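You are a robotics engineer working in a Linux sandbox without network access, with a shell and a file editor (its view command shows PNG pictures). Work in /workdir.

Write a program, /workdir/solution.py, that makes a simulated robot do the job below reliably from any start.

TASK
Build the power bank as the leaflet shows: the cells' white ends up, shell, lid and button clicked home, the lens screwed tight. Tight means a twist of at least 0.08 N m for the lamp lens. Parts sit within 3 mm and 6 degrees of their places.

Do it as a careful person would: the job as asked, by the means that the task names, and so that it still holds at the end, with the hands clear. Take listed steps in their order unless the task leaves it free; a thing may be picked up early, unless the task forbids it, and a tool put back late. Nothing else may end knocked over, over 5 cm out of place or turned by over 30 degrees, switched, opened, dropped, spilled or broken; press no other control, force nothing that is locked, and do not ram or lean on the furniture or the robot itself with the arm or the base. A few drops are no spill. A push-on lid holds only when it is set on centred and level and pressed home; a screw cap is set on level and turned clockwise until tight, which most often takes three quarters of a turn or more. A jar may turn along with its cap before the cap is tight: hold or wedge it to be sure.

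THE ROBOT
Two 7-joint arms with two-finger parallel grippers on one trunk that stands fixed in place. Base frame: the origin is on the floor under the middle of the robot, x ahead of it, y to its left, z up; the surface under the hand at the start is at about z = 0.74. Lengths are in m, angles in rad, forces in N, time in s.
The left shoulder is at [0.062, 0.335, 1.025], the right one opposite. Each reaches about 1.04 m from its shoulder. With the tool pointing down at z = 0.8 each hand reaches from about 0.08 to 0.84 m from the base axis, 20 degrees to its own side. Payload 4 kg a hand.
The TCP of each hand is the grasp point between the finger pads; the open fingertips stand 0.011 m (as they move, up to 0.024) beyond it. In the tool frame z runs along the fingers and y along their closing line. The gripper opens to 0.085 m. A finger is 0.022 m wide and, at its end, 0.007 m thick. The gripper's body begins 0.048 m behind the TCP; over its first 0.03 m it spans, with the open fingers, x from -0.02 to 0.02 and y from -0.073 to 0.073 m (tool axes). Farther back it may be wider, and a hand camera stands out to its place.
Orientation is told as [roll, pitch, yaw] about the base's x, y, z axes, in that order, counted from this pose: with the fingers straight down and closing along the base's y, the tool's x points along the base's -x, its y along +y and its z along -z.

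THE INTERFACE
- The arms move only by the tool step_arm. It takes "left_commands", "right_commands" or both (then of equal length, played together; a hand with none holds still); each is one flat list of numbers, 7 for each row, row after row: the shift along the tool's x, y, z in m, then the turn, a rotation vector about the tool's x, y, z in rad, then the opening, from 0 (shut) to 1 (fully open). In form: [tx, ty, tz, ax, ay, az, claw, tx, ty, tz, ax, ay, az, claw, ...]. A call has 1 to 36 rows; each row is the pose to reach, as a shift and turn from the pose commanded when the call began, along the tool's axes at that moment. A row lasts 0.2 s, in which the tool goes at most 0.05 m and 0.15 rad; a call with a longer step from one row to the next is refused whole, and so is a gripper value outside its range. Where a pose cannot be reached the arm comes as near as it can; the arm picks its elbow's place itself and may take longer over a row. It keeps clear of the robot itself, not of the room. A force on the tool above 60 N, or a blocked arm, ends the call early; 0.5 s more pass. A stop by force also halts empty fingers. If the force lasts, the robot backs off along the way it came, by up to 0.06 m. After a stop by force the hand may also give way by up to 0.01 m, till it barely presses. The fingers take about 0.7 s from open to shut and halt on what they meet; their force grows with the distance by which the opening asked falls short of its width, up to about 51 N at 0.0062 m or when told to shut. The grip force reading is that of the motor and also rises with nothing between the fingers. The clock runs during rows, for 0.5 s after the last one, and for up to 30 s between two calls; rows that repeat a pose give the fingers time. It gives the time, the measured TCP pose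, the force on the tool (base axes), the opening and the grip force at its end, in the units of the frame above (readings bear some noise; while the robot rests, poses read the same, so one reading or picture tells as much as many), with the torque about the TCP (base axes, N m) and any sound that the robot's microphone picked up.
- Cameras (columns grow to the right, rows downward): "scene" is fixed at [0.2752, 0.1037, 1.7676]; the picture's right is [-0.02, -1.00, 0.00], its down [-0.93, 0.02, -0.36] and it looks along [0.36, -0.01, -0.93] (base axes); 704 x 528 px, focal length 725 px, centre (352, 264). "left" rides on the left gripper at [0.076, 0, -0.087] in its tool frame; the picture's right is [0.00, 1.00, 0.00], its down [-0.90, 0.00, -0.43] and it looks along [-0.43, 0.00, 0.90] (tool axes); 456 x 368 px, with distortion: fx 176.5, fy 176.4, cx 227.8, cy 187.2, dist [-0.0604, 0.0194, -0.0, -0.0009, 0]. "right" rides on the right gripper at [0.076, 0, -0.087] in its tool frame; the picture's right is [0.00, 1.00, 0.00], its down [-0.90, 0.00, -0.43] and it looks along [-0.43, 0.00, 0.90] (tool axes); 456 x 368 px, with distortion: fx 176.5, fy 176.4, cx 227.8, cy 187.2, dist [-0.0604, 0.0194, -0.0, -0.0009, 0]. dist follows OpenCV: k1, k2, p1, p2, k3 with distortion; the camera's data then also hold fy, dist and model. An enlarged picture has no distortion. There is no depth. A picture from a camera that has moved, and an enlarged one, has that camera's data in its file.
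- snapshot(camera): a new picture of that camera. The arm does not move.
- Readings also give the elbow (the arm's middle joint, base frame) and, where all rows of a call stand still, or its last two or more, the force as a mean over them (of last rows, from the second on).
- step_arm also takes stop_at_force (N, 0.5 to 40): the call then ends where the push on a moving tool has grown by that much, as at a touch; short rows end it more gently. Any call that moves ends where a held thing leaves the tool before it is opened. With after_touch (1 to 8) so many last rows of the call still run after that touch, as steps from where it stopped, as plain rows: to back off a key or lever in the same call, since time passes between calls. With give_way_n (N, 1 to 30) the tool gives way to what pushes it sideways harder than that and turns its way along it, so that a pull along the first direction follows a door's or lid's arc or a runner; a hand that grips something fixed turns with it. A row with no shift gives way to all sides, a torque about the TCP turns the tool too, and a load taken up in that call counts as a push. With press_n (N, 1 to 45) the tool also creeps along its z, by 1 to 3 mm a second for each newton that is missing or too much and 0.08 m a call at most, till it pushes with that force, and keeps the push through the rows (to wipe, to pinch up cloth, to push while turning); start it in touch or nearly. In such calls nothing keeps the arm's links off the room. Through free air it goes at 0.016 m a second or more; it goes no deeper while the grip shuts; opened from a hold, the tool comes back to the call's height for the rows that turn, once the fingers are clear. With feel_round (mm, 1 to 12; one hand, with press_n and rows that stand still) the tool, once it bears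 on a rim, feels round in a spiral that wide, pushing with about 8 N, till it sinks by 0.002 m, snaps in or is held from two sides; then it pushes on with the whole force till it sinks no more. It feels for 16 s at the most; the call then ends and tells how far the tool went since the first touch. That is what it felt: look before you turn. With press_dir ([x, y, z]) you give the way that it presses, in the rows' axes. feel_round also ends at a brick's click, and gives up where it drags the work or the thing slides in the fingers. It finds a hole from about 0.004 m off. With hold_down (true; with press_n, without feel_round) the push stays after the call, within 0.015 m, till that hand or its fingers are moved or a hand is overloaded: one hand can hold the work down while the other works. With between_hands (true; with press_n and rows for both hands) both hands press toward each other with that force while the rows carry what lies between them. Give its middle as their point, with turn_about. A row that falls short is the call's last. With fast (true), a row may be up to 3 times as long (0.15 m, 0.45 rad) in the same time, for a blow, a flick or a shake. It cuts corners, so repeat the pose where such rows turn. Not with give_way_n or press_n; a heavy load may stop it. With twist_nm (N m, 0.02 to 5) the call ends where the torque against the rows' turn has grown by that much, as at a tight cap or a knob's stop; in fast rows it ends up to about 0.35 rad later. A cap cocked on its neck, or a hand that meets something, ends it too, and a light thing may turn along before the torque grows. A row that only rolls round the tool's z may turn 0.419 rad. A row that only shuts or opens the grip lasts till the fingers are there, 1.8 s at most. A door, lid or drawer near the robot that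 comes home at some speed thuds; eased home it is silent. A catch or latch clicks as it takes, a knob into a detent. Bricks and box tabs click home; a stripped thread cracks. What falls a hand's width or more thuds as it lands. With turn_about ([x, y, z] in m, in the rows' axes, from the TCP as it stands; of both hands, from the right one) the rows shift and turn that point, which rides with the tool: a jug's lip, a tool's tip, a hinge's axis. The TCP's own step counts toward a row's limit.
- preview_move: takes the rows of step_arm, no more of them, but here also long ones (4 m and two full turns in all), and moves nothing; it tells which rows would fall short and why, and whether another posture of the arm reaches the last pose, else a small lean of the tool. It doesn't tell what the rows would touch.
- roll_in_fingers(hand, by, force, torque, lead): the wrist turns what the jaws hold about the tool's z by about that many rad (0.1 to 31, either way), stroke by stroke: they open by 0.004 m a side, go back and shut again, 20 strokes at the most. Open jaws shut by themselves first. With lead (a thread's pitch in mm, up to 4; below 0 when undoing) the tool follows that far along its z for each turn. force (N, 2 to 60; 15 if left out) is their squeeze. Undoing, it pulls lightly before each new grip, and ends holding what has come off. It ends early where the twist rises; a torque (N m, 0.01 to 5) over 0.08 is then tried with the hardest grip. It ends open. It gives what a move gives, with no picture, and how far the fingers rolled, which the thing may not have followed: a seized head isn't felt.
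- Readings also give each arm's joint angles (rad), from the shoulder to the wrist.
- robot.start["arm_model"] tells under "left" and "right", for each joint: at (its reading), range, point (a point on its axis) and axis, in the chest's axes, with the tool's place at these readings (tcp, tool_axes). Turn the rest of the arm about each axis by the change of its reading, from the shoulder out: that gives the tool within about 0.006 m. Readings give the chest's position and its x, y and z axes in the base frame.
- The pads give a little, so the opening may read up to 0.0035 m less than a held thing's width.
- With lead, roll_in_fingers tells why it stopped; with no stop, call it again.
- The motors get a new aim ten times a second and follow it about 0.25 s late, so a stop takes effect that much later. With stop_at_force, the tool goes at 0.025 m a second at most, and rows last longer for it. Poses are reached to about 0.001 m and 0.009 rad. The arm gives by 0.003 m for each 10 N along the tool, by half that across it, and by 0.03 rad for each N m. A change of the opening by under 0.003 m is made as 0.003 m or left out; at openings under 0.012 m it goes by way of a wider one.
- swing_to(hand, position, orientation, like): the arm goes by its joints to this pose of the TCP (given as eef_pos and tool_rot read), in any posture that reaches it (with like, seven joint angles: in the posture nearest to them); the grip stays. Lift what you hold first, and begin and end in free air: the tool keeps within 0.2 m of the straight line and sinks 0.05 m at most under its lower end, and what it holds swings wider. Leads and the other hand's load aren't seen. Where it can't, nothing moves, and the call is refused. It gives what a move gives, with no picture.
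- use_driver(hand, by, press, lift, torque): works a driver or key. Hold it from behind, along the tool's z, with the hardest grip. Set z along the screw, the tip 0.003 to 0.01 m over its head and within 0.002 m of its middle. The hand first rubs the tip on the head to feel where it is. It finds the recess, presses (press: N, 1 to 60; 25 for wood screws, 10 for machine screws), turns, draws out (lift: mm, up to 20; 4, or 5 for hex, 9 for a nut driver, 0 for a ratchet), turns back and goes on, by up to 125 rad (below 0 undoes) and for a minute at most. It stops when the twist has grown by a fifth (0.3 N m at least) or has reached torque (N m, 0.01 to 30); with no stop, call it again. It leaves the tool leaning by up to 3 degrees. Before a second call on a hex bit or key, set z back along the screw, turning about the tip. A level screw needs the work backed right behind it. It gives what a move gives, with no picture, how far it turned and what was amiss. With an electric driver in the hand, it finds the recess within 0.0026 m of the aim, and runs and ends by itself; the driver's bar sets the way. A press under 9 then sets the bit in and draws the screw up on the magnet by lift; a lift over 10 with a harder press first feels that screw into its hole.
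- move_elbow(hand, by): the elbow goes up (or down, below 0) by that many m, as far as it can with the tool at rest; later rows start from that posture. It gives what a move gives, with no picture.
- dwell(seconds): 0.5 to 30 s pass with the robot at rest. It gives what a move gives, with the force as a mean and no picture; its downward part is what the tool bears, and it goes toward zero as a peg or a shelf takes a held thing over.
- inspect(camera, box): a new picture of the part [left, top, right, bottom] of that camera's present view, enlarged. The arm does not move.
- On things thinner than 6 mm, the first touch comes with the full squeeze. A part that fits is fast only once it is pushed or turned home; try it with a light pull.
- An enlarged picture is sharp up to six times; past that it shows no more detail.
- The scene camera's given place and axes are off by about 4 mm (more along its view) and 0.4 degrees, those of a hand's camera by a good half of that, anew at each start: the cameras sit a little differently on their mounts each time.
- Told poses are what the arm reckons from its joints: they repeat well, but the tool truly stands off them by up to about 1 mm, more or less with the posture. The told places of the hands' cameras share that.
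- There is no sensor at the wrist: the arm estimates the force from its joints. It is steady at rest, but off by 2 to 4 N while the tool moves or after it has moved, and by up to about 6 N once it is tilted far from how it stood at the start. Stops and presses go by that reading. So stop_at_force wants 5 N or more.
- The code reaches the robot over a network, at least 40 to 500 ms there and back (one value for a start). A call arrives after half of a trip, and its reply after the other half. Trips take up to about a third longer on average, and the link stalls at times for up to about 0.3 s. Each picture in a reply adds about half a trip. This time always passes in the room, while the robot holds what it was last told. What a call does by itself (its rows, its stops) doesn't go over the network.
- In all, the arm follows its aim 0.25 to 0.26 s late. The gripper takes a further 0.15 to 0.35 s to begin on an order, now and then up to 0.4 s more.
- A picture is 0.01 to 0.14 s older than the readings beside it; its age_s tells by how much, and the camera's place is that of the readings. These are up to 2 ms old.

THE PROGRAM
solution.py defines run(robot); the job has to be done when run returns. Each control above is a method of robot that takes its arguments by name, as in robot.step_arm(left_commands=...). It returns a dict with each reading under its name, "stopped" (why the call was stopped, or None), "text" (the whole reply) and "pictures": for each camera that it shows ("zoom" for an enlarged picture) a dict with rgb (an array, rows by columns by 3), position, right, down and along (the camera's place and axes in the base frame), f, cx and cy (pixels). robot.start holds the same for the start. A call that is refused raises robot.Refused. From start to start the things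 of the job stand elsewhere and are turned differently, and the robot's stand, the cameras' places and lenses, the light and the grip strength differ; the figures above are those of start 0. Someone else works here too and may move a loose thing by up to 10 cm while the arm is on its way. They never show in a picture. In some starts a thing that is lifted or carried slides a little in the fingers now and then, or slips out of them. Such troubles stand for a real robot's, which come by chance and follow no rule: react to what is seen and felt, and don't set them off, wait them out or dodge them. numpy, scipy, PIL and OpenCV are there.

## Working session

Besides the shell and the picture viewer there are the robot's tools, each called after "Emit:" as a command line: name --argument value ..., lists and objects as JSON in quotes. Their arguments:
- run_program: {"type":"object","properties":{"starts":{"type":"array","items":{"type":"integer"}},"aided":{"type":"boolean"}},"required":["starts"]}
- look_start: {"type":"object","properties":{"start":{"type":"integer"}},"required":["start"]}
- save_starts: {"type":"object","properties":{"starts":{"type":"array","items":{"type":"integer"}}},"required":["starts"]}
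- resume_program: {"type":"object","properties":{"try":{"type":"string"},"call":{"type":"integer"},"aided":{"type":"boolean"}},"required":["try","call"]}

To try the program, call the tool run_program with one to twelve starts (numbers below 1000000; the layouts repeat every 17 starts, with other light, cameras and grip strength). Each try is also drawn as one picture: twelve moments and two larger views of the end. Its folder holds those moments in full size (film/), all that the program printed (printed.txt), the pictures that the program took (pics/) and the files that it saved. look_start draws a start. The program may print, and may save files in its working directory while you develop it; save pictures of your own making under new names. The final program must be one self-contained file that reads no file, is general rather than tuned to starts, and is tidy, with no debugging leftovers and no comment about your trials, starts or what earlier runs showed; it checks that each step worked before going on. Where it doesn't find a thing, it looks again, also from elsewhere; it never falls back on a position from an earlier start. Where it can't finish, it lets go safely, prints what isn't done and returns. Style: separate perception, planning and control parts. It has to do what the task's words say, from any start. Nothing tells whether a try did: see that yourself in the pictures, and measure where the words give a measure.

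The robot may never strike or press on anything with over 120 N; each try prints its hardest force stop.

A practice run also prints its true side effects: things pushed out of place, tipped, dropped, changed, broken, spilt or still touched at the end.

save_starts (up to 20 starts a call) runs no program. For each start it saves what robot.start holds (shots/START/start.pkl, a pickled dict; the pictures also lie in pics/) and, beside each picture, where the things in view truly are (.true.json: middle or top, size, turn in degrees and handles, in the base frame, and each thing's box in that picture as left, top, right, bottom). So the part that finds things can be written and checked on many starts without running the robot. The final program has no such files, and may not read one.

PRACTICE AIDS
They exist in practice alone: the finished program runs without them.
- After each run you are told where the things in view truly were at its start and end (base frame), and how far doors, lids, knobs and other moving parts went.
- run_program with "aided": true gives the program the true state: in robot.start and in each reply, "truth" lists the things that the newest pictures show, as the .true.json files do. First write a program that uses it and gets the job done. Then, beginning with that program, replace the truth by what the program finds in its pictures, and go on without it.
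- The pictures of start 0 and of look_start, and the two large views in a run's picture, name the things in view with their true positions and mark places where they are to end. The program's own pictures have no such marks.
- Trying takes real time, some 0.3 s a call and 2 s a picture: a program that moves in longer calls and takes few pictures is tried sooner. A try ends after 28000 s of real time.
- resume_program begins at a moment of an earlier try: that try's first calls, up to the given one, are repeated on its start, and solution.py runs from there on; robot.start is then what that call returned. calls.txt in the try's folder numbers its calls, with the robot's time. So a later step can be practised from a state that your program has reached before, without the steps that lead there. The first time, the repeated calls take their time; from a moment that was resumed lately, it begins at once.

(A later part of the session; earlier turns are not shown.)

```bash
cd /workdir && cat src/c_worldfind.py src/d_kinematics.py
```

```text
# ======================================================================================== perception: finding things

class Bench:
    """What is known to be where: the mat, the loose parts, the parts built in, fixtures, and spots not made out."""

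    def __init__(self, mat):
        self.mat = mat
        self.leaflet = mat @ make_pose(LEAFLET_FOOT * Y, turn(-LEAFLET_LEAN * X)), LEAFLET
        self.loose, self.built, self.fixtures, self.puzzles = [], [], [], []

    def things(self, *but):
        return [part for part in self.loose + self.built + self.fixtures if part not in but]

    def built_in(self, kind):
        return next(part for part in self.built if part.kind is kind)

    def top_of_build(self):
        return max(part.skin[:, 2].max() for part in self.built)

    def add(self, part):
        """Notes a part that was found, in place of what was thought to be there or to be it."""
        if part.kind is HOLDER:
            if not self.built:
                yaw = np.arctan2(*aligned(part, self.mat)[1::-1, 0])
                self.built.append(Part(HOLDER, make_pose([*part.pose[:2, 3], MAT_TOP], turn(yaw * Z))))
            return
        self.loose = [other for other in self.loose if np.linalg.norm(other.middle - part.middle) > 15 * MM
                      and (other.kind is not part.kind or part.kind is CELL or part.doubtful)] + [part]
        self.drop_spares(part.kind)
        on_stand = part.pose[2, 2] > 0.99 and abs(part.pose[2, 3] - MAT_TOP - BOARD.stand) < 4 * MM
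        if part.kind is BOARD and on_stand and not part.doubtful and not self.fixtures:
            self.fixtures.append(Part(STAND, part.pose))

    def drop_spares(self, kind):
        """Forgets doubtful parts of a kind once all are accounted for, and any loose ones once all are built in."""
        needed = sum(seat.kind is kind for seat in STEPS) - sum(part.kind is kind for part in self.built)
        sure = [part for part in self.loose if part.kind is kind and not part.doubtful and needed]
        if len(sure) >= needed:
            self.loose = [part for part in self.loose if part.kind is not kind or part in sure]

    def leads(self, kind):
        """Points where there may be a part of this kind that is not known for sure."""
        return ([part.middle for part in self.loose if part.kind is kind and part.doubtful]
                + [spot for spot, kinds in self.puzzles if kind in kinds])

    def within_mat(self, points):
        """How far points are inside the mat's edge, seen from above."""
        return (MAT.high[:2] - np.abs(apply(inverse(self.mat), points)[..., :2])).min(-1)

    def floor(self, points, doubt=0.0):
        return np.where(self.within_mat(points) > -doubt, MAT_TOP, TABLE)

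    def settled(self, part, eye):
        """The part moved along the line of sight just so far that it can be touching the floor."""
        skin, sight = part.skin, part.middle - eye
        gaps = [(skin[:, 2] - self.floor(skin, doubt)).min() for doubt in (4 * MM, -4 * MM)]
        return replace(part, pose=shifted(part.pose, -np.clip(0, gaps[0] - part.kind.stand, gaps[1]) * sight / sight[2]))

    def leaned(self, part, angle):
        """The part tilted outward over the nearest edge of the mat, about the middle of its top."""
        local = apply(inverse(self.mat), part.middle)
        axis = (MAT.high - np.abs(local))[:2].argmin()
        rotation = turn(angle * np.sign(local[axis]) * np.cross(Z, self.mat[:3, axis]))
        pivot = np.r_[part.middle[:2], part.skin[:, 2].max() - 4 * MM]
        return replace(part, pose=make_pose(pivot - rotation @ pivot, rotation) @ part.pose)

    def in_seat(self, part, seat):
        return any(alike(part, Part(seat.kind, seat.on(base.pose)), 4 * MM, 6 * DEG)
                   for base in self.built if base.kind is seat.base and part.kind is seat.kind)

    def has_room(self, part, others, nudge=4 * MM):
        """Whether a part can be where it is, give or take a nudge: in a seat, or else neither in the floor nor in another."""
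        skin, nudges = part.skin, nudge * grid(*[(-1, 0, 1)] * 3)[:, None]
        near = [other for other in others if not other.doubtful and other.kind is not STAND
                and np.linalg.norm(other.middle - part.middle) < other.kind.radius + part.kind.radius]
        clashes = [(inside(other.body, skin[::3] + nudges).any(1) | inside(part.body, other.skin[::3] - nudges).any(1)).all()
                   for other in near]
        above_floor = (skin[:, 2] - self.floor(skin, -4 * MM)).min() > -4 * MM - nudge
        return above_floor and not any(clashes) or any(self.in_seat(part, seat) for seat in STEPS)

    def from_wall(self, points):
        return SIDE_WALL - apply(inverse(self.mat), points)[..., 0]

    def in_work_area(self, points):
        local = apply(inverse(self.mat), points)[..., :2]
        return ((local > WORK_AREA[0]) & (local < WORK_AREA[1])).all(-1)

    def on_edge(self, part):
        """Whether a part is at the mat's edge, where it may lean."""
        skin = part.skin
        inside = self.within_mat(skin[skin[:, 2] < skin[:, 2].min() + 8 * MM])
        return inside.min() < 4 * MM and inside.max() > -4 * MM


def colour_logs(view, blur):
    return np.log(cv2.GaussianBlur(view.rgb, (0, 0), blur) + 4).transpose(2, 0, 1)


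def hues(red, green, blue):
    """Which of the logarithms of colours are of which hue."""
    purple, warm = (blue - green > 0.22) & (red - green > 0.03), (red - green > 0.33) & (red - blue > 0.4)
    return {"purple": purple, "warm": warm, "green": green - red > 0.15, "plain": (green - red < 0.15) & ~purple & ~warm}


def mat_pixels(view):
    """Columns and rows of the largest green area."""
    red, green, blue = colour_logs(view, 1.0)
    mask = np.uint8((green - red > 0.17) & (green - blue > 0.02) & (view.rgb[..., 1] > 40))
    count, labels, stats, _ = cv2.connectedComponentsWithStats(cv2.morphologyEx(mask, cv2.MORPH_OPEN, np.ones((3, 3))))
    return np.argwhere(labels == (1 + stats[1:, cv2.CC_STAT_AREA].argmax() if count > 1 else -1))[:, ::-1]


def white_balance(view):
    """Gains that give the mat its own colour; even ones if too little of it shows."""
    columns, rows = mat_pixels(view).T
    if len(rows) < 1500:
        return np.ones(3)
    gains = MAT_COLOUR / np.median(view.rgb[rows, columns], axis=0)
    return gains / gains.mean()


def find_mat(views):
    """The mat's pose from views that between them show all its edges; None if they do not."""
    points = np.concatenate([np.zeros((0, 3)), *(view.on_plane(mat_pixels(view), MAT_TOP) for view in views)])
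    if len(points) == 0:
        return None
    corners = cv2.boxPoints(cv2.minAreaRect(np.float32(points[:, :2])))
    short, long = sorted(np.diff(corners[:3], axis=0), key=np.linalg.norm)
    if np.abs(np.linalg.norm([long, short], axis=1) - 2 * MAT.high[:2]).max() > 25 * MM:
        return None
    along = long * -np.sign(long[1])
    return make_pose([*corners.mean(0), MAT_TOP], turn(np.arctan2(along[1], along[0]) * Z))


def background(level, mask, blur):
    """The smooth brightness of the surface that fills most of a mask."""
    usual = np.float32(mask & (np.abs(level - np.median(level[mask] if mask.any() else 0)) < 0.25))
    return cv2.GaussianBlur(level * usual, (0, 0), blur) / (cv2.GaussianBlur(usual, (0, 0), blur) + 1e-9)


def colour_masks(view, bench):
    """Where on the bench a view shows each of the colours that parts have."""
    floor = view.on_plane(np.indices(view.size).T, MAT_TOP)
    scale = view.scale(view.on_plane(view.size / 2, MAT_TOP))
    red, green, blue = logs = colour_logs(view, 0.7 * MM * scale)
    level, inside = logs.mean(0), bench.within_mat(floor)
    steep = np.linalg.norm(floor - view.eye, axis=-1) < 1.9 * (view.eye[2] - MAT_TOP)
    usable = steep & bench.in_work_area(floor) & ~view.silhouette([view.fingers, bench.leaflet])
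    on_mat = inside > 6 * MM
    contrast = level - np.where(on_mat, background(level, usable & on_mat, 0.02 * scale),
                                background(level, usable & (inside < -6 * MM), 0.02 * scale))
    hue = hues(red, green, blue)
    masks = {"purple": (hue["purple"], 2), "warm": (hue["warm"], 3),
             "green": (green - red > np.where(inside > -12 * MM, 0.55, 0.25), 2),
             "dark": (hue["plain"] & (contrast < np.where(on_mat, 0.1, -0.5)), 5),
             "pale": (hue["plain"] & (contrast > np.where(on_mat, 0.4, 0.1)), 3),
             "black": (on_mat & (level < cv2.GaussianBlur(level, (0, 0), 4 * MM * scale) - 0.45), 2)}
    return {colour: cv2.morphologyEx(np.uint8(mask & usable), cv2.MORPH_OPEN, np.ones([int(grain * MM * scale) | 1] * 2)) > 0
            for colour, (mask, grain) in masks.items()}


def next_blob(view, masks, explained):
    """The most telling patch of colour not yet explained: its mask, its middle, and the kinds large enough to be it."""
    least = {"purple": 25, "warm": 40, "green": 100, "dark": 200, "pale": 40, "black": 7}
    for colour, mask in masks.items():
        count, labels, stats, centres = cv2.connectedComponentsWithStats(np.uint8(mask & ~explained))
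        if count > 1:
            best = 1 + stats[1:, cv2.CC_STAT_AREA].argmax()
            area = stats[best, cv2.CC_STAT_AREA] / view.scale(view.on_plane(centres[best], MAT_TOP + 0.02)) ** 2
            if area > least[colour] * MM ** 2:
                return labels == best, centres[best], [kind for kind in KINDS_BY_COLOUR[colour] if area < 6 * kind.radius ** 2]
    return None


def resting_guesses(view, bench, kind, pixel):
    """A part with its middle at a pixel, in every way that it can rest."""
    guesses = []
    by_stand = all(np.linalg.norm(stand.middle - view.on_plane(pixel, MAT_TOP)) < 0.04 for stand in bench.fixtures)
    for top in kind.tops:
        upright = abs(top[2]) > 0.5
        span = 2 * np.pi if kind is LID and top is Z else 0 if upright and kind.round else np.pi / 2 if kind is BUTTON else np.pi
        for raised in {0.0, kind.stand * (top is Z and by_stand)}:
            height = kind.resting(top, 0, np.zeros(3))[2] @ np.r_[kind.middle, 1] + raised
            floor = float(bench.floor(view.on_plane(pixel, MAT_TOP + height)))
            point = np.r_[view.on_plane(pixel, floor + height)[:2], floor + raised]
            guesses += [Part(kind, kind.resting(top, yaw, point)) for yaw in np.arange(0, span + 1e-3, 6 * DEG)]
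    return guesses


def fit_loose(view, bench, guess):
    """Fits a part that lies flat or, at the mat's edge or where that explains the picture better, leans."""
    flat = polish(view, [guess], slack((4, 4, 0.7), (0.2, 0.2, 8)))
    on_edge = bench.on_edge(flat.parts[0])
    if flat.support < 0.2 or not on_edge and flat.support > 0.7:
        return flat
    fits = []
    for angle in (0, 12 * DEG) if on_edge else (0,):
        fit = Fit([bench.leaned(flat.parts[0], angle)])
        for height in (3, 1, 0.5):
            fit = refine([view], [bench.settled(fit.parts[0], view.eye)], slack((3, 3, height), 6), reaches=(6, 4, 3))
        fits.append(fit)
    leaning = max(fits, key=lambda fit: fit.support)
    return leaning if leaning.support > flat.support + (0.03 if on_edge else 0.15) else flat


def vetted(views, fit):
    """A fit whose support is cut where little of the part is in sight, or where what is there is not of its hue."""
    part, in_sight, of_hue = fit.parts[0], [], []
    points = part.middle + 0.85 * (part.skin - part.middle)
    for view in views:
        shown = view.shows(points)
        in_sight.append(shown.mean())
        found = hues(*np.log(view.sample("any", view.project(points[::3])).T + 4))
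        of_hue.append(np.any([found[hue] for hue in part.kind.hues], axis=0)[shown[::3]])
    of_hue = np.concatenate(of_hue)
    return replace(fit, support=fit.support * min(max(in_sight) / 0.5, 1) * min(of_hue.sum() / (0.35 * len(of_hue) + 1), 1))


def best_possible(fits, bench, others):
    ranked = sorted(fits, key=lambda fit: -fit.evidence)
    return next((fit for fit in ranked if bench.has_room(fit.parts[0], others)), Fit([]))


def identify(view, bench, kinds, point):
    """The fit of a resting part of one of these kinds that best explains the picture round a point."""
    fits = [vetted([view], fit_loose(view, bench, guess)) for kind in kinds for guess in
            search([view], resting_guesses(view, bench, kind, view.project(point)), 8 * MM + 0.45 * kind.radius, kind.grain)]
    return best_possible(fits, bench, view.parts)


def tumbled_guesses(kind, floor_point):
    """A part above a point, in attitudes some 15 degrees apart that give it all its different looks."""
    tops = [turn(azimuth * Z) @ turn(polar * Y) @ Z for polar in np.arange(0, 181, 15) * DEG for azimuth in
            np.linspace(0, 2 * np.pi / kind.symmetry, int(23 * np.sin(polar) / kind.symmetry) + 1, endpoint=False)]
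    return [Part(kind, kind.resting(top, yaw, floor_point)) for top in tops for yaw in np.arange(0, 360, 15) * DEG]


def locate(views, bench, kind, point, radius, hints):
    """The best fit to several views of a part within a radius of a point, in any attitude, on the floor or on what is there."""
    grain, others = kind.radius / 15, views[0].parts
    tops = [part.skin[:, 2].max() for part in others if np.linalg.norm((part.middle - point)[:2]) < radius + part.kind.radius]
    starts = list(hints)
    for level in {float(bench.floor(point)), *[top for top in [max(tops, default=0)] if top > MAT_TOP + 15 * MM]}:
        guesses = tumbled_guesses(kind, np.r_[point[:2], level])
        blanked = [part for part in others if part.middle[2] > level and not part.doubtful and part.kind is not STAND]
        found = search(views, guesses, radius, grain, Z, np.arange(-9 * MM, 22 * MM, 2 * grain), 40, blanked)
        likely = (part for part in found if vetted(views, Fit([part], 1)).support > 0.7 and bench.has_room(part, others, 8 * MM))
        starts += itertools.islice(likely, 8)
    fits = []
    for start in starts:
        guesses = [replace(start, pose=start.pose @ kind.turned(vector)) for vector in grid(*[(-6 * DEG, 0, 6 * DEG)] * 3)]
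        nearer = search(views, guesses, 2 * grain, kind.grain, depths=np.linspace(-3, 3, 7) * grain, tries=1)
        fits.append(vetted(views, refine(views, nearer, slack(4, 8))))
    return best_possible(fits, bench, others)
# ======================================================================================== planning

class Kinematics:
    """One arm's joint angles for tool poses, with the elbow straight above the line from shoulder to wrist."""

    LOWEST = np.array([-2.0, 0.15, -0.1, 0.42, -1.9, 0.3, -2.72])
    HIGHEST = np.array([2.0, 2.0, 0.1, 2.35, 1.9, 1.9, 2.72])

    def __init__(self, model, chest):
        points, axes = np.array(model["point"]), np.array(model["axis"])
        tool = Rotation.from_matrix(np.array(model["tool_axes"]).T).as_matrix()
        for k in reversed(range(7)):
            back = turn(-model["at"][k] * unit(axes[k]))
            tool, axes[k:] = back @ tool, axes[k:] @ back.T
        self.upright_tool = tool
        self.signs = np.sign(axes[:, 1] + axes[:, 2])
        self.shoulder = apply(chest, points[1])
        self.upper, self.fore, self.hand = np.linalg.norm(np.diff([*points[1::2], model["tcp"]], axis=0), axis=1)

    def solve(self, poses):
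        """For an array of poses: joint angles, whether they are well inside their ranges, and the wrist's places."""
        poses = np.reshape(poses, (-1, 4, 4))
        wrists = poses[:, :3, 3] - self.hand * poses[:, :3, 2]
        reach = wrists - self.shoulder
        span = np.linalg.norm(reach, axis=1)
        bend = np.arccos(np.clip((span ** 2 - self.upper ** 2 - self.fore ** 2) / (2 * self.upper * self.fore), -1, 1))
        lean = np.arccos(reach[:, 2] / span) - np.arctan2(self.fore * np.sin(bend), self.upper + self.fore * np.cos(bend))
        heading = np.arctan2(reach[:, 1], reach[:, 0])
        forearm = Rotation.from_euler("ZY", np.c_[heading, lean + bend]).as_matrix()
        wrist = forearm.transpose(0, 2, 1) @ poses[:, :3, :3] @ self.upright_tool.T
        joints = self.signs * np.c_[heading, lean, 0 * lean, bend, np.arctan2(wrist[:, 1, 2], wrist[:, 0, 2]),
                                    np.arccos(np.clip(wrist[:, 2, 2], -1, 1)), np.arctan2(wrist[:, 2, 1], -wrist[:, 2, 0])]
        inside = ((joints > self.LOWEST) & (joints < self.HIGHEST)).all(1)
        return joints, inside, wrists

    def strain(self, poses):
        """A cost for each pose that grows toward the ends of the joints' ranges, and is infinite beyond them."""
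        joints, inside, _ = self.solve(poses)
        room = np.minimum(joints - self.LOWEST, self.HIGHEST - joints)[:, [1, 3, 4, 5, 6]]
        return np.where(inside, 0.02 * np.abs(joints[:, 6]) + (np.maximum(0.3 - room, 0) ** 2).sum(1) * 5, np.inf)

    def swung_elbows(self, poses):
        """The elbow's places once it has swung into the plane of shoulder, wrist and tool, as the arm tends to let it."""
        reach = poses[:, :3, 3] - self.hand * poses[:, :3, 2] - self.shoulder
        span = np.linalg.norm(reach, axis=1, keepdims=True)
        along = np.minimum((self.upper ** 2 - self.fore ** 2 + span ** 2) / (2 * span), self.upper)
        outward = np.cross(reach, np.cross(reach, poses[:, :3, 2]))
        outward /= np.linalg.norm(outward, axis=1, keepdims=True) + 1e-12
        return self.shoulder + along * reach / span + np.sqrt(self.upper ** 2 - along ** 2) * outward

    def drawn_in(self, pose):
        """The pose, moved level toward the shoulder if it is out of reach."""
        reach = pose[:3, 3] - self.hand * pose[:3, 2] - self.shoulder
        most = np.sqrt(max((self.upper + self.fore - 0.014) ** 2 - reach[2] ** 2, 0))
        return shifted(pose, -unit(reach * [1, 1, 0]) * max(np.linalg.norm(reach[:2]) - most, 0))
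```

```bash
cd /workdir && cat src/e_planner.py src/f_arm.py
```

```text
def cloud(boxes, spacing):
    return np.float32(np.concatenate([surface_points(low, high, spacing=spacing) for low, high in boxes]))


PALM_CLOUD = np.r_[cloud(PALM_BOXES[:4], 20 * MM), cloud(PALM_BOXES[4:], 30 * MM)]


def finger_cloud(opening):
    boxes = finger_boxes(opening)
    return np.r_[cloud(boxes[:6], 9 * MM), cloud(boxes[6:], 16 * MM)]


class Terrain:
    """The height of what stands on the bench, on a millimetre grid."""

    CORNER, SHAPE = np.array([-0.1, -0.9]), (1300, 1800)

    def __init__(self, bench, parts):
        self.heights, self._widened = np.full(self.SHAPE, 2.0, np.float32), {}
        self._draw(apply(bench.mat, box_corners([*WORK_AREA[0], 0], [*WORK_AREA[1], 0])), TABLE)
        self._draw(apply(bench.mat, box_corners(MAT.low - 2 * MM, MAT.high + 2 * MM)), MAT_TOP)
        pose, ((low, high),) = bench.leaflet
        for up in np.arange(0, high[2], 5 * MM):
            strip = apply(pose, box_corners([low[0], 0, up], [high[0], 0, high[2] + 0.2]))
            self._draw(strip, strip[:, 2].min() + 5 * MM)
        lumps = [apply(part.pose, surface_points(low, high, part.kind.round, 1.0)) for part in parts for low, high in part.kind.boxes]
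        for lump in sorted(lumps, key=lambda points: points[:, 2].max()):
            self._draw(lump, lump[:, 2].max())

    def _draw(self, points, height):
        cells = np.round((points[:, :2] - self.CORNER) / MM).astype(np.int32)
        cv2.fillConvexPoly(self.heights, cv2.convexHull(np.ascontiguousarray(cells[:, ::-1])), float(height))

    def under(self, points, margin):
        """The greatest height within a margin round each point."""
        size = 2 * round(margin / MM) + 1
        if size not in self._widened:
            shape = cv2.MORPH_ELLIPSE if size < 16 else cv2.MORPH_RECT
            self._widened[size] = cv2.dilate(self.heights, cv2.getStructuringElement(shape, (size, size)))
        rows, columns = (((points[..., k] - np.float32(self.CORNER[k])) * 1000 + 0.5).astype(np.int32).clip(0, self.SHAPE[k] - 1)
                         for k in (0, 1))
        return self._widened[size][rows, columns]

    def clearance(self, poses, points, margin):
        """For each pose, how far the points that ride on it stay above the terrain."""
        poses = np.float32(poses)
        world = np.float32(points) @ poses[:, :3, :3].transpose(0, 2, 1) + poses[:, None, :3, 3]
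        return (world[..., 2] - self.under(world, margin)).min(1)


@dataclass
class Leg:
    """One carry, which ends by "seating", "standing" or "tipping" the part.

    Spin turns the part into the look-alike pose that the grip is meant for; goal is where that pose is taken.
    """
    part: Part
    side: str
    grip: Grip
    spin: np.ndarray
    goal: np.ndarray
    ending: str
    cost: float

    @property
    def tool(self):
        return self.part.pose @ self.spin @ self.grip.tool


class Planner:
    """Chooses arms, grips, places to set things down and to look from, and the ways there."""

    SIDES, YAWS = ("left", "right"), np.arange(0, 360, 22.5) * DEG
    HOVER, HAND_ROOM, ELBOW_ROOM, MOST_TILT, REGRIP_COST = 55 * MM, 0.15, 0.14, 63 * DEG, 2.0

    def __init__(self, bench, kinematics):
        self.bench, self.kinematics = bench, kinematics
        right = np.array([0.46, -0.42, 1.03])
        self.parks = {"left": tool_down([0.45, 0.48, 1.03], 90 * DEG),
                      "right": tool_down(right + max(0.2 - bench.from_wall(right), 0) * Y, -90 * DEG)}

    def strain(self, side, poses):
        """The cost of poses for an arm: infinite out of reach, and near the trunk, the wall or the parked hand."""
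        poses = np.reshape(poses, (-1, 4, 4))
        other = self.parks["right" if side == "left" else "left"][:2, 3]
        hand = poses[:, :2, 3] - np.array([0, 0.5, 1])[:, None, None] * self.kinematics[side].hand * poses[:, :2, 2]
        free = ((np.linalg.norm(hand - other, axis=-1) > 0.21) & (hand[..., 0] > 0.24)).all(0)
        free &= self.bench.from_wall(self.kinematics[side].swung_elbows(poses)) > self.ELBOW_ROOM
        return np.where(free, self.kinematics[side].strain(poses), np.inf)

    def crowding(self, terrain, tools, grip):
        """A cost for the hand coming to tool poses along its fingers: infinite where it would touch something."""
        fingers = np.r_[finger_cloud(grip.opening), cloud(finger_boxes(grip.width)[:4], 20 * MM)]
        costs = np.zeros(len(tools))
        for back in np.linspace(0, self.HOVER, 3):
            open_ = np.flatnonzero(np.isfinite(costs) & ((back == 0) | (tools[:, 2, 2] > -0.999)))
            poses = tools[open_] @ make_pose(-back * Z)
            for points, least, roomy in ((fingers, 2 * MM, 7 * MM), (PALM_CLOUD, 7 * MM, 20 * MM)):
                spare = 0.6 * MM if points is fingers else 4 * MM
                costs[open_] += np.where(terrain.clearance(poses, points, least) < spare, np.inf, 0)
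                costs[open_] += 0.4 * (back == 0) * (terrain.clearance(poses, points, roomy) < spare)
        return costs

    def hold_costs(self, kind, poses, terrain, askew, lift=0.06, allowed=None, choice=None):
        """What it costs to hold a part at poses, by pose, arm, grip and spin. Askew is how far the jaws may be off level."""
        choice = choice or GRIPS[kind]
        costs = np.full((len(poses), 2, len(choice), kind.symmetry), np.inf)
        spun = np.reshape(poses, (-1, 1, 4, 4)) @ kind.spins
        for index, grip in enumerate(choice):
            tools = spun @ grip.tool
            usable = (tools[..., 2, 2] < -np.cos(self.MOST_TILT)) & (np.abs(tools[..., 2, 1]) < np.sin(askew))
            which, spin = np.nonzero(usable if allowed is None else usable & allowed(grip, tools))
            if len(which) == 0:
                continue
            tools = tools[which, spin]
            stops = np.array([tools, tools @ make_pose(-self.HOVER * Z), make_pose(lift * Z) @ tools])
            strain = np.array([self.strain(side, stops).reshape(3, -1).max(0) for side in self.SIDES])
            reached = np.isfinite(strain).any(0)
            strain[:, reached] += self.crowding(terrain, tools[reached], grip)
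            costs[which, :, index, spin] = (strain + grip.cost + 1 + tools[:, 2, 2] + np.abs(tools[:, 2, 1])).T
        return costs

    def seat_costs(self, seat, goal):
        def allowed(grip, tools):
            local = inverse(goal) @ tools
            fits = grip.final & (np.linalg.norm(local[..., :2, 3] - np.array(seat.aside) * MM, axis=-1) < MM)
            return fits if seat.across is None else fits & (np.abs(local[..., :3, 1] @ seat.across) > 0.999)
        terrain = Terrain(self.bench, [part for part in self.bench.loose if part.kind is not seat.kind])
        return self.hold_costs(seat.kind, [goal], terrain, 5 * DEG, self.bench.top_of_build() - goal[2, 3] + 0.02, allowed)[0]

    def free_spots(self, terrain, radius):
        """Points on the mat, or on the table before it, that are flat and have room round them."""
        spots = apply(self.bench.mat, grid(np.arange(-270, 271, 60), (-215, -100, -50, 0, 50), [0]) * MM)
        spots[:, 2] = self.bench.floor(spots)
        return spots[(terrain.under(spots, radius + 0.02) <= MAT_TOP + MM) & (np.abs(self.bench.within_mat(spots)) > radius)]

    def set_downs(self, part, terrain):
        """Poses in which a part can be left to rest, and a cost for each."""
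        kind = part.kind
        spots = self.free_spots(terrain, np.linalg.norm((kind.high - kind.low)[:2]) / 2)
        rests = [kind.resting(top, yaw, np.zeros(3)) for top in kind.tops[:2] if top[2] >= 0 for yaw in self.YAWS
                 if top is not Z or yaw < 2 * np.pi / kind.symmetry - DEG]
        poses = np.array([shifted(rest, spot) for spot in spots for rest in rests]).reshape(-1, 4, 4)
        free = terrain.clearance(poses, cloud([(kind.low, kind.high)], 15 * MM), 6 * MM) > -MM
        costs = 0.5 * np.linalg.norm(poses[:, :3, 3] - part.middle, axis=1) + 0.5 * (self.bench.within_mat(poses[:, :3, 3]) < 0)
        return poses[free], costs[free]

    def next_leg(self, parts, seat):
        """The best next carry toward filling a seat with one of the parts, if there is any."""
        goal = seat.on(self.bench.built_in(seat.base).pose)
        for legs in self.options(parts, seat, goal):
            if any(legs):
                return min(filter(None, legs), key=lambda leg: leg.cost + np.linalg.norm(leg.part.middle - goal[:3, 3]))
        return None

    def options(self, parts, seat, goal):
        """Lists of carries, from the most to the least wanted."""
        bench, crowded = self.bench, np.array([goal[:3, 3]] + [part.middle for part in parts])
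        others = [part for part in bench.loose if part.kind is not seat.kind and not part.doubtful]
        yield [self.staging_leg(other, away_from=crowded[:1]) for other in others if self.hemmed_in_later(other)]
        yield [self.direct_leg(part, seat, goal) for part in parts if part.told_apart]
        yield [self.staging_leg(part, seat, goal) for part in parts]
        yield [self.rescue_leg(part) for part in parts if np.isinf(self.take_costs(part, bench.built + bench.fixtures)).all()]
        gaps = {other: np.linalg.norm(crowded - other.middle, axis=1).min() for other in bench.loose if not other.doubtful}
        for other in sorted(set(gaps) - set(parts), key=gaps.get):
            if gaps[other] < self.HAND_ROOM:
                yield [self.staging_leg(other, away_from=crowded)]
        yield [self.rescue_leg(part) for part in parts]

    def is_clear(self, leg, pose):
        """Whether the hand can still get at a carry's part in this pose, with what is now known of the bench."""
        terrain = Terrain(self.bench, self.bench.things(leg.part))
        return np.isfinite(self.crowding(terrain, (pose @ leg.grip.tool)[None], leg.grip)[0])

    def hemmed_in_later(self, part):
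        """Whether a part lies so close to the build that the hand will not get at it once that has grown."""
        finished = Part(FINISHED, self.bench.built[0].pose)
        return np.linalg.norm(part.middle - finished.middle) < self.HAND_ROOM and np.isinf(self.take_costs(part, [finished])).all()

    def take_costs(self, part, things, askew=25 * DEG, choice=None):
        return self.hold_costs(part.kind, [part.pose], Terrain(self.bench, things), askew, choice=choice)[0]

    def direct_leg(self, part, seat, goal):
        """The best way to carry a part straight to its seat, if there is one."""
        start = self.take_costs(part, self.bench.things(part))
        return self._best_leg(part, start, self.seat_costs(seat, goal)[None], [goal], "seating")

    def staging_leg(self, part, seat=None, goal=None, away_from=None):
        """The first of several carries that bring a part to its seat, or else one that takes it away from some points."""
        start = self.take_costs(part, self.bench.things(part))
        terrain = Terrain(self.bench, [*self.bench.things(part), Part(FINISHED, self.bench.built[0].pose)])
        poses, onward = self.set_downs(part, terrain)
        if np.isinf(start).all() or len(poses) == 0:
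            return None
        holds = self.hold_costs(part.kind, poses, terrain, 2 * DEG)
        if seat is None:
            gaps = np.linalg.norm(poses[:, None, :2, 3] - away_from[:, :2], axis=-1).min(1)
            onward += np.where(gaps > self.HAND_ROOM + 0.02, 0, np.inf)
        else:
            each, to_go = holds.min(-1), self.seat_costs(seat, goal).min(-1)
            for _ in range(3):
                from_spot = onward + self.REGRIP_COST + (each + to_go).min((1, 2))
                to_go = np.minimum(to_go, (each + from_spot[:, None, None]).min(0))
            onward = from_spot
        return self._best_leg(part, start, holds + onward[:, None, None, None], poses, "standing")

    def rescue_leg(self, part):
        """A carry by any grip that brings a part into the open. A flat part is turned as far toward upright as the hand can."""
        kind, choice = part.kind, odd_grips(part.kind)
        start = self.take_costs(part, self.bench.things(part), 50 * DEG, choice)
        terrain = Terrain(self.bench, [*self.bench.things(part), Part(FINISHED, self.bench.built[0].pose)])
        spots = self.free_spots(terrain, kind.radius)
        cramped = sum(terrain.under(spots, room) > MAT_TOP + 0.03 for room in (0.08, 0.11, 0.14)) + (spots[:, 2] < MAT_TOP)
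        options = []
        for arm, index in np.argwhere(np.isfinite(start.min(-1))):
            spin, grip = kind.spins[start[arm, index].argmin()], choice[index]
            turns = [self.righted(grip, most * DEG) for most in (58, 47, 36)] if kind.flat else [(part.pose @ spin)[:3, :3]]
            options += [(start[arm, index].min() + 4 * kind.flat * angle_between(rotation[:, 2], Z), arm, grip, spin, rotation)
                        for rotation in turns]
        for cost, arm, grip, spin, rotation in sorted(options, key=lambda option: option[0])[:60]:
            held = self.grounded(kind, grip, rotation)
            poses = np.reshape([make_pose(spot, turn(yaw * Z)) @ held for spot in spots for yaw in self.YAWS], (-1, 4, 4))
            ends = self.hold_costs(kind, poses, terrain, 60 * DEG, choice=[grip])[:, arm, 0, 0]
            ends += np.linalg.norm(poses[:, :3, 3] - part.middle, axis=1) + np.repeat(cramped, len(self.YAWS))
            if np.isfinite(ends).any():
                return Leg(part, self.SIDES[arm], grip, spin, poses[ends.argmin()], "tipping", cost)
        return None

    @staticmethod
    def righted(grip, most_tilt):
        """The most upright attitude of a part in a hand that tilts no more than that."""
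        back = -grip.tool[:3, 2]
        way = turn_vector(turn_onto(back, Z))
        return turn_onto(turn(way * min(1, most_tilt / (np.linalg.norm(way) + 1e-9))) @ back, Z)

    @staticmethod
    def grounded(kind, grip, rotation):
        """The pose over the origin in which a held part of this attitude, or else the hand, comes to the floor."""
        held = make_pose(rotation=rotation)
        fingers = apply(held @ grip.tool, np.r_[finger_cloud(grip.width), finger_cloud(grip.opening)])
        lowest = min(apply(held, kind.skin)[:, 2].min(), fingers[:, 2].min() - 1.5 * MM)
        return shifted(held, -apply(held, kind.middle) * [1, 1, 0] - lowest * Z)

    def _best_leg(self, part, start, ends, poses, ending):
        totals = start.min(-1) + ends.min(-1)
        which, arm, grip = np.unravel_index(totals.argmin(), totals.shape)
        if np.isinf(totals.min()):
            return None
        spin, end_spin = part.kind.spins[[start[arm, grip].argmin(), ends[which, arm, grip].argmin()]]
        return Leg(part, self.SIDES[arm], GRIPS[part.kind][grip], spin, poses[which] @ end_spin, ending, totals.min())

    def viewpoint(self, point, height, bearing, slant, active):
        """An arm, if need be not the active one, and an upright tool pose that see a point as nearly as may be from a bearing."""
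        yaws = np.arange(0, 2 * np.pi, 15 * DEG)
        eyes = [point + height * (Z - np.tan(slant) * turn(yaw * Z) @ X) for yaw in yaws]
        tools = np.array([tool_down(eye, yaw) @ make_pose(-CAMERA_MOUNT[:3, 3]) for eye, yaw in zip(eyes, yaws)])
        hand = np.r_[PALM_CLOUD, finger_cloud(FULL_OPENING)]
        clear = Terrain(self.bench, self.bench.things()).clearance(tools, hand, 15 * MM) > 20 * MM
        costs = np.array([self.strain(side, tools) + 0.3 * (side != active) for side in self.SIDES])
        costs += np.where(clear, np.abs(wrap(yaws + np.pi - bearing)), np.inf)
        arm, best = np.unravel_index(costs.argmin(), costs.shape)
        return (self.SIDES[arm], tools[best]) if np.isfinite(costs.min()) else None

    def look_past_load(self, side, over, opening, load):
        """A pose beside one over the build, from which the camera sees the build past the part in the fingers."""
        poses = np.array([over @ make_pose([-aside, 0, -0.025]) for aside in (0.065, 0.045, 0.025)])
        poses[:, 2, 3] = np.maximum(poses[:, 2, 3], self.safe_height(poses, opening, load))
        return poses[np.isfinite(self.strain(side, poses)).argmax()]

    def safe_height(self, poses, opening, load):
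        """The height at which hand and load clear the bench in all these poses, wherever a loose part may be put."""
        terrain = Terrain(self.bench, self.bench.things())
        tallest = max([MAT_TOP, *(part.skin[:, 2].max() for part in self.bench.loose)])
        terrain.heights = np.where(terrain.heights > 1.5, tallest, np.maximum(terrain.heights, tallest)).astype(np.float32)
        points = np.concatenate([PALM_CLOUD, finger_cloud(opening), *([load.skin] if load else [])])
        return 20 * MM + (poses[:, 2, 3] - terrain.clearance(poses, points, 20 * MM)).max()

    def route(self, side, start, joints, goal, opening, load):
        """Up, across and down to a goal, above all that may be in the way: the two upper poses, and the roll between them."""
        kinematics = self.kinematics[side]
        wanted = (kinematics.solve(kinematics.drawn_in(goal))[0][0, 6] - joints[6]) * kinematics.signs[6]
        roll = wanted + wrap(tilt_and_roll(start, goal)[1] - wanted)
        height = self.safe_height(np.array(between(start, goal, np.linspace(0, 1, 40), roll)), opening, load)
        return [shifted(pose, max(height - pose[2, 3], 0) * Z) for pose in (start, goal)], roll
# ======================================================================================== control

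class Arm:
    """One arm with its gripper and camera."""

    ROW_TIME, ROW_SHIFT, ROW_TURN, CALL_TURN, TOUCH = 0.2, 0.045, 0.14, 2.6, 9.0

    def __init__(self, robot, side):
        self.robot, self.side = robot, side
        chest = make_pose(robot.start["chest position"], np.transpose(robot.start["chest axes"]))
        self.kinematics = Kinematics(robot.start["arm_model"][side], chest)
        self.lens = robot.start["pictures"][side]
        self.mount, self.gains, self.reading_error = CAMERA_MOUNT, np.ones(3), np.zeros(3)
        self.opening, self.snaps = FULL_OPENING, 0
        self._note(robot.start)

    def _note(self, reply):
        rotation = Rotation.from_euler("xyz", reply[self.side + "_tool_rot"]).as_matrix() @ TOOL_DOWN
        self.pose = make_pose(reply[self.side + "_eef_pos"] + self.reading_error, rotation)
        self.joints, self.elbow = np.array(reply[self.side + "_joint angles"]), np.array(reply[self.side + "_elbow"])
        self.width = reply[self.side + "_width"]
        self.snaps += "snap" in reply.get("text", "").partition("heard:")[2]
        return reply

    def _call(self, control, **arguments):
        try:
            return getattr(self.robot, control)(**arguments)
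        except self.robot.Refused as refusal:
            raise Trouble(f"{control} was refused: {refusal}") from None

    def play(self, poses, **guards):
        """Runs the tool through the poses, one a row; returns why it stopped early, if it did."""
        poses, stopped = list(poses), None
        while poses and not stopped:
            step = difference(self.pose, poses[0])
            if np.linalg.norm(step[:3]) > 0.0499 or np.linalg.norm(step[3:]) > 0.1499:
                return "the arm fell short of its path"
            rows = []
            while poses and len(rows) < 36 and np.linalg.norm(difference(self.pose, poses[0])[3:]) < self.CALL_TURN:
                rows += [[*difference(self.pose, poses.pop(0)), self.opening / FULL_OPENING]]
            reply = self._call("step_arm", **{self.side + "_commands": np.ravel(rows).tolist()}, **guards)
            stopped = self._note(reply)["stopped"]
        return stopped

    def line(self, start, goal, pace=1.0, roll=None):
        """Poses, a row apart and easing in and out, on the straight way to a goal."""
        tilt, short_roll = tilt_and_roll(start, goal)
        roll = short_roll if roll is None else roll
        rows = max(distance(start, goal) / self.ROW_SHIFT, np.hypot(np.linalg.norm(tilt), roll) / self.ROW_TURN)
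        speeds = np.r_[0.5, np.ones(int(rows / pace)), 0.5]
        return between(start, goal, np.cumsum(speeds) / speeds.sum(), roll)

    def move(self, goal, pace=1.0, **guards):
        return self.play([*self.line(self.pose, goal, pace), goal, goal], **guards)

    def set_opening(self, opening):
        self.opening = float(np.clip(opening, 0, FULL_OPENING))
        return self.play([self.pose] * 2)

    def feel_to(self, goal, near, speed=0.012):
        """Moves slowly to a goal or until the tool touches something; tells whether it came that near to the goal.

        The force reading is rough, so a touch farther off counts only once it is felt twice at the same place.
        """
        for _ in range(4):
            start = self.pose
            stopped = self.move(goal, speed * self.ROW_TIME / self.ROW_SHIFT, stop_at_force=self.TOUCH) or ""
            if distance(self.pose, goal) < near or distance(self.pose, start) < MM or "force" not in stopped:
                break
        return distance(self.pose, goal) < near

    def press_until_click(self):
        """Presses along the fingers, harder and harder; tells whether something clicked."""
        snaps = self.snaps
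        for force in (15, 25, 32, 39, 45):
            if self.snaps == snaps:
                self.play([self.pose] * 8, press_n=force)
        return self.snaps > snaps

    def screw(self, angle, torque, pitch):
        """Turns what is between the fingers; returns how far, and whether that torque ended it."""
        reply = self._note(self._call("roll_in_fingers", hand=self.side, by=angle, force=15, torque=torque,
                                      lead=float(np.sign(angle) * pitch / MM)))
        return abs(reply["fingers rolled"]), "torque" in (reply["stopped"] or "")

    def swing(self, goal):
        """Goes by the joints into the elbow-up posture at a goal."""
        angles = Rotation.from_matrix(goal[:3, :3] @ TOOL_DOWN).as_euler("xyz")
        self._note(self._call("swing_to", hand=self.side, position=goal[:3, 3].tolist(), orientation=angles.tolist(),
                              like=self.kinematics.solve(goal)[0][0].tolist()))

    def wound_up(self):
        """Whether the joints have drifted far from the elbow-up posture."""
        return np.abs(self.joints - self.kinematics.solve(self.pose)[0][0]).max() > 1.3

    def look(self, points):
        """An enlarged picture that takes in the points. Its camera's pose tells the tool's better than the readings do."""
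        local = apply(inverse(self.pose @ self.mount), points)
        flat = local[:, :2] / np.maximum(local[:, 2:], 0.3 * np.linalg.norm(local, axis=1, keepdims=True))
        squared = (flat ** 2).sum(1, keepdims=True).clip(0, 3)
        k1, k2 = self.lens["dist"][:2]
        pixels = self.lens["f"] * flat * (1 + k1 * squared + k2 * squared ** 2) + [self.lens["cx"], self.lens["cy"]]
        full = np.array(self.lens["rgb"].shape[1::-1])
        pixels = pixels.clip(0, full)
        size = full * np.clip((np.ptp(pixels, axis=0) / full).max(), 1 / 6, 1)
        corner = np.clip((pixels.min(0) + pixels.max(0) - size) / 2, 0, full - size)
        window = np.r_[corner, corner + size].round().astype(int).tolist()
        picture = self._call("inspect", camera=self.side, box=window)["pictures"]["zoom"]
        axes = Rotation.from_matrix(np.transpose([picture["right"], picture["down"], picture["along"]])).as_matrix()
        tool = make_pose(picture["position"], axes) @ inverse(CAMERA_MOUNT)
        self.reading_error = self.reading_error + tool[:3, 3] - self.pose[:3, 3]
        self.pose = tool
        return View(picture, tool @ self.mount, tool, self.width, self.gains)

    def look_at(self, point, radius):
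        return self.look(point + radius * circle(2 / MM, 0, count=8) @ (self.pose @ self.mount)[:3, :3].T)

    def look_wide(self):
        return self.look(apply(self.pose @ self.mount, rectangle(6, 6, 1)))

    def calibrate(self):
        """Finds how the camera sits on the gripper."""
        for opening in (0.059, 0.045, 0.07):
            self.set_opening(opening)
            tip, side = fingertip(opening), opening / 2 + 0.016
            pads = box_corners([0.011, -side, tip - 0.045], [0.011, side, tip + 0.006])
            mount = calibrate(self.look(apply(self.pose, pads)), self.width)
            if mount is not None:
                self.mount = mount
                return
        raise Trouble(f"the {self.side} camera does not show its fingers")
```

```bash
cd /workdir && sed -n 1,270p src/g_builder.py
```

```text
class Robot:
    """Both arms at the bench: only one works at a time, and the other is parked."""

    def __init__(self, robot):
        self.arms = {side: Arm(robot, side) for side in Planner.SIDES}
        self.arm = self.arms["right"]
        self.bench = self.planner = self.load = None

    def set_up(self):
        """Calibrates the cameras, and finds the mat with one hand over each of its ends."""
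        views = []
        for stations in ({"right": -0.25, "left": 0.33}, {"right": -0.33, "left": 0.2}, {"left": 0.42, "right": -0.1}):
            for side, y in stations.items():
                arm = self.arms[side]
                arm.swing(self.lookout(y))
                if arm.mount is CAMERA_MOUNT:
                    arm.calibrate()
                views.append(arm.look_wide())
                arm.gains = arm.gains * white_balance(views[-1])
            mat = find_mat(views)
            if mat is not None:
                self.bench = Bench(mat)
                self.planner = Planner(self.bench, {side: arm.kinematics for side, arm in self.arms.items()})
                self.use("left")
                return
        raise Trouble("the mat is not to be seen")

    @staticmethod
    def lookout(y):
        """A pose high over the bench, with the camera toward its middle."""
        return tool_down([0.5, y, 1.05], np.sign(y) * 90 * DEG)

    def use(self, side):
        if self.arm.side != side:
            self.park()
            self.arm = self.arms[side]
        return self.arm

    def park(self):
        if self.planner:
            self.swing(self.planner.parks[self.arm.side])

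    def swing(self, goal):
        """Raises the empty hand and swings it to a high goal, which also undoes any drift of the elbow."""
        arm = self.arm
        arm.move(arm.kinematics.drawn_in(shifted(arm.pose, max(1.02 - arm.pose[2, 3], 0) * Z)))
        arm.swing(goal)

    def travel(self, goal):
        """Takes the working hand and its load to a goal in free air."""
        arm = self.arm
        if arm.wound_up() and not self.load:
            self.swing(self.lookout(0.25 if arm.side == "left" else -0.25))
        (up, over), roll = self.planner.route(arm.side, arm.pose, arm.joints, goal, max(arm.opening, arm.width), self.load)
        reach = arm.kinematics.drawn_in
        stopped = arm.play(map(reach, [*arm.line(arm.pose, up), *arm.line(up, over, roll=roll), over]))
        stopped = stopped or arm.play(map(reach, [*arm.line(arm.pose, goal, pace=0.7), goal, goal]))
        miss = difference(arm.pose, reach(goal))
        if stopped or np.linalg.norm(miss[:3]) > 5 * MM or np.linalg.norm(miss[3:]) > 3 * DEG:
            raise Trouble(stopped or f"the {arm.side} arm did not get to its goal")

    def go_and_look(self, point, height, bearing, slant):
        """Takes a camera to where it sees a point; tells whether one can get there."""
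        viewpoint = self.planner.viewpoint(point, height, bearing, slant, self.arm.side)
        if viewpoint:
            self.use(viewpoint[0]).opening = FULL_OPENING
            self.travel(viewpoint[1])
        return bool(viewpoint)


class Scout:
    """Keeps what is known of the bench up to date."""

    LIKELY, SURE, AMPLE_EVIDENCE = 0.48, 0.7, 6.0
    STATIONS = [((x, -30), 0.39) for x in (-300, -100, 100, 300)] + [
        (place, 0.3) for place in [(380, -150), (200, -200), (0, -200), (-200, -200), (-380, -150),
                                   (-380, 60), (-200, 60), (0, 60), (200, 60), (380, 60)]]

    def __init__(self, robot):
        self.robot, self.bench = robot, robot.bench

    def look(self, point, radius, *subjects):
        """A view round a point, that knows what may hide the subjects in it."""
        view, load = self.robot.arm.look_at(point, radius), self.robot.load
        view.parts = [part for part in self.bench.things(*subjects) if np.linalg.norm((part.middle - point)[:2]) < 0.2]
        view.parts += [replace(load, pose=view.tool @ load.pose)] if load else []
        return view

    def sweep(self, point, radius):
        """Identifies whatever shows round a point and is not known yet; returns the parts that it found."""
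        bench, load, found, checked = self.bench, self.robot.load, [], []
        view = self.robot.arm.look(point + box_corners([-radius, -radius, 0], [radius, radius, 0]))
        held = [(view.tool @ load.pose, load.kind.boxes)] if load else []
        masks = colour_masks(view, bench)
        dealt_with = np.linalg.norm(view.on_plane(np.indices(view.size).T, MAT_TOP) - point, axis=-1) > 1.5 * radius
        for _ in range(25):
            blob = next_blob(view, masks, dealt_with | view.silhouette(held + [part.body for part in bench.things()], 6 * MM))
            if blob is None:
                break
            pixels, middle, kinds = blob
            spot = view.on_plane(middle, MAT_TOP + 0.02)
            suspects = [part for part in bench.loose if part.kind is kinds[0] and part not in checked + found
                        and not part.studied and np.linalg.norm(part.middle - spot) < part.kind.radius + 0.02]
            if suspects:
                checked.append(suspects[0])
                self.check(suspects[0])
                continue
            part = self.make_out(spot, kinds)
            found += [part] if part else []
            shape = view.silhouette([part.body] if part else [], 6 * MM)
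            dealt_with |= shape if (shape & pixels).sum() > 0.2 * pixels.sum() else shape | pixels
        return found

    def make_out(self, spot, kinds):
        """Notes and returns the part of one of these kinds that rests at a spot; if none does, notes the spot."""
        kinds = [kind for kind in kinds if kind is CELL or not any(part.kind is kind for part in self.bench.built)]
        if not kinds:
            return None
        view = self.look(spot, 0.012 + 1.3 * max(kind.radius for kind in kinds))
        fit = identify(view, self.bench, kinds, spot)
        if fit.support < self.LIKELY:
            self.bench.puzzles.append((spot, kinds))
            return None
        part = replace(fit.parts[0], doubtful=fit.support < self.SURE or fit.parts[0].upside_down)
        tell_apart([view], part)
        self.bench.add(part)
        return part

    def sweep_at(self, station, height):
        point = apply(self.bench.mat, np.r_[station, 0] * MM)
        if self.robot.go_and_look(point, height, 90 * DEG * np.sign(station[0] + 1), 8 * DEG):
            self.sweep(point, 0.5 * height)

    def survey(self):
        """Finds what is on the bench, and the holder above all."""
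        for station in self.STATIONS:
            if station in self.STATIONS[:4] or not self.bench.built:
                self.sweep_at(*station)
        if not self.bench.built:
            raise Trouble("the holder is not to be seen")

    def study(self, kind, spot, spread=15 * MM):
        """Looks from three sides for a part that may lie about a spot in any attitude; tells whether it is there."""
        bench, radius = self.bench, spread + 0.6 * kind.radius
        hints = [part for part in bench.loose if part.doubtful and np.linalg.norm(part.middle - spot) < kind.radius]
        views = [self.look(spot, radius + kind.radius + 6 * MM, *hints) for bearing in np.array([180, 70, -70]) * DEG
                 if self.robot.go_and_look(spot, 0.22, bearing, 22 * DEG)]
        fit = locate(views, bench, kind, spot, radius, [part for part in hints if part.kind is kind]) if views else Fit([])
        bench.puzzles = [(other, [k for k in kinds if k is not kind or np.linalg.norm(other - spot) > 25 * MM])
                         for other, kinds in bench.puzzles]
        if fit.support < self.LIKELY:
            return False
        sure = fit.support > 0.56 and fit.evidence > self.AMPLE_EVIDENCE * len(views)
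        part = Part(kind, fit.pose, doubtful=not sure, studied=sure)
        tell_apart(views, part)
        bench.loose = [other for other in bench.loose if other not in hints]
        bench.add(part)
        return sure

    def follow_leads(self, kind, leads, studied):
        """Studies one spot after another, but for those studied already; tells whether a part of this kind turned up."""
        for spot in leads:
            if all(np.linalg.norm(spot - other) > 25 * MM for other in studied):
                studied.append(spot)
                if self.study(kind, spot):
                    return True
        return False

    def seek_near(self, kind, last_seen):
        """Seeks a part that has been moved or has fallen: round where it was last seen, and round the build if that is near."""
        point, build = np.r_[last_seen[:2], MAT_TOP], self.bench.built[-1].middle
        if self.robot.go_and_look(point, 0.32, np.pi, 15 * DEG):
            for part in self.sweep(point, 0.15):
                part.doubtful |= part.kind is kind
        leads = sorted(self.bench.leads(kind), key=lambda lead: np.linalg.norm(lead - point))
        if not self.follow_leads(kind, [lead for lead in leads if np.linalg.norm(lead - point) < 0.2], []):
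            if not self.study(kind, point + 0.02 * Z, 40 * MM) and np.linalg.norm((build - point)[:2]) < 0.18:
                self.study(kind, (build + self.bench.built[0].middle) / 2, 65 * MM)

    def find(self, kind):
        """The loose parts of a kind. If none is known for sure, one is sought all over the bench."""
        def known(doubtful=False):
            return [part for part in self.bench.loose if part.kind is kind and part.doubtful == doubtful]

        studied = []
        for station in [None, *self.STATIONS]:
            if station and not known():
                self.sweep_at(*station)
            if not known():
                self.follow_leads(kind, self.bench.leads(kind), studied)
        if not known() + known(doubtful=True):
            raise Trouble(f"no {kind.name} is to be seen")
        return known() or known(doubtful=True)

    def check(self, part):
        """Looks closely at a loose part and brings its pose up to date; returns the view, or None if the part is gone."""
        view = self.look(part.middle, 0.012 + 1.2 * part.kind.radius, part)
        if view.shows(part.skin).mean() < 0.35:
            part.doubtful = not part.studied
            return view
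        kept = vetted([view], refine([view], [part], slack((2, 2, 0.7), 1.5)))
        fit = identify(view, self.bench, [part.kind], part.middle)
        if kept.support > fit.support + (-0.1 if part.studied or kept.support > self.SURE else 0.05):
            fit = kept
        if fit.support < self.LIKELY:
            self.bench.loose.remove(part)
            return None
        seen = Part(part.kind, aligned(fit.parts[0], part.pose))
        unmoved = alike(seen, part, 6 * MM, 15 * DEG)
        part.pose, part.told_apart, part.studied = seen.pose, part.told_apart and unmoved, part.studied and unmoved
        part.doubtful = (fit.support < self.SURE or part.upside_down) and not part.studied
        tell_apart([view], part)
        return view

    def examine(self, part):
        """Looks at a part from its sides until it is clear which way round it is."""
        views, facing = [], part.pose[:3, 1 if abs(part.pose[2, 1]) < 0.7 else 0]
        bearings = np.arctan2(facing[1], facing[0]) + np.array([0, 180, 90, 270]) * DEG
        for bearing in [*sorted(bearings[:2], key=np.cos), *sorted(bearings[2:], key=np.cos)]:
            if not part.told_apart and part in self.bench.loose and self.robot.go_and_look(part.middle, 0.25, bearing, 30 * DEG):
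                views += filter(None, [self.check(part)])
        if views:
            tell_apart(views, part)

    def check_load(self):
        """Measures how the part sits in the fingers."""
        arm, load = self.robot.arm, self.robot.load
        view = arm.look_at(apply(arm.pose, load.middle), 0.01 + 1.1 * load.kind.radius)
        fit = fit_held(view, replace(load, pose=view.tool @ load.pose))
        if fit.support < self.LIKELY:
            raise Trouble(f"the {load.kind.name} does not show in the fingers")
        load.pose = inverse(view.tool) @ aligned(fit.parts[0], view.tool @ load.pose)

    def check_built(self, part):
        """Fits a part of the build, along with the close-fitting parts on it."""
        built = self.bench.built
        group = [part] + [other for other in built[built.index(part) + 1:] if other.kind is not CELL]
        return polish(self.look(part.middle, 0.008 + 1.1 * part.kind.radius, *group), group, slack((2, 2, 0.5), (0.3, 0.3, 2)))

    def confirm(self, part):
        """Whether a part that was just built in shows in its place, from where the hand is or else from elsewhere."""
        for bearing in (None, np.pi, np.pi / 2, -np.pi / 2):
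            if bearing is None or self.robot.go_and_look(part.middle, 0.2, bearing, 10 * DEG):
                fit = self.check_built(part)
                if fit.support > 0.55 and alike(fit.parts[0], part, 3 * MM, 6 * DEG):
                    return True
        return False


class Builder:
    """Takes the leaflet's steps one by one."""

    SQUEEZE, TRIES = 7 * MM, 20
    TIGHT, THREAD_PITCH = 0.15, 1 * MM

    def __init__(self, robot):
        self.robot, self.bench, self.planner, self.scout = robot, robot.bench, robot.planner, Scout(robot)
        self.missed, self.to_press = [], False

    def steps_left(self):
        return STEPS[max(len(self.bench.built) - 1 - self.to_press, 0):]

    def build(self):
        self.scout.survey()
        tries = Counter()
        while self.steps_left():
            seat = self.steps_left()[0]
            tries[seat] += 1
            if tries[seat] > self.TRIES:
                raise Failure(f"the {seat.kind.name} could not be built in")
```

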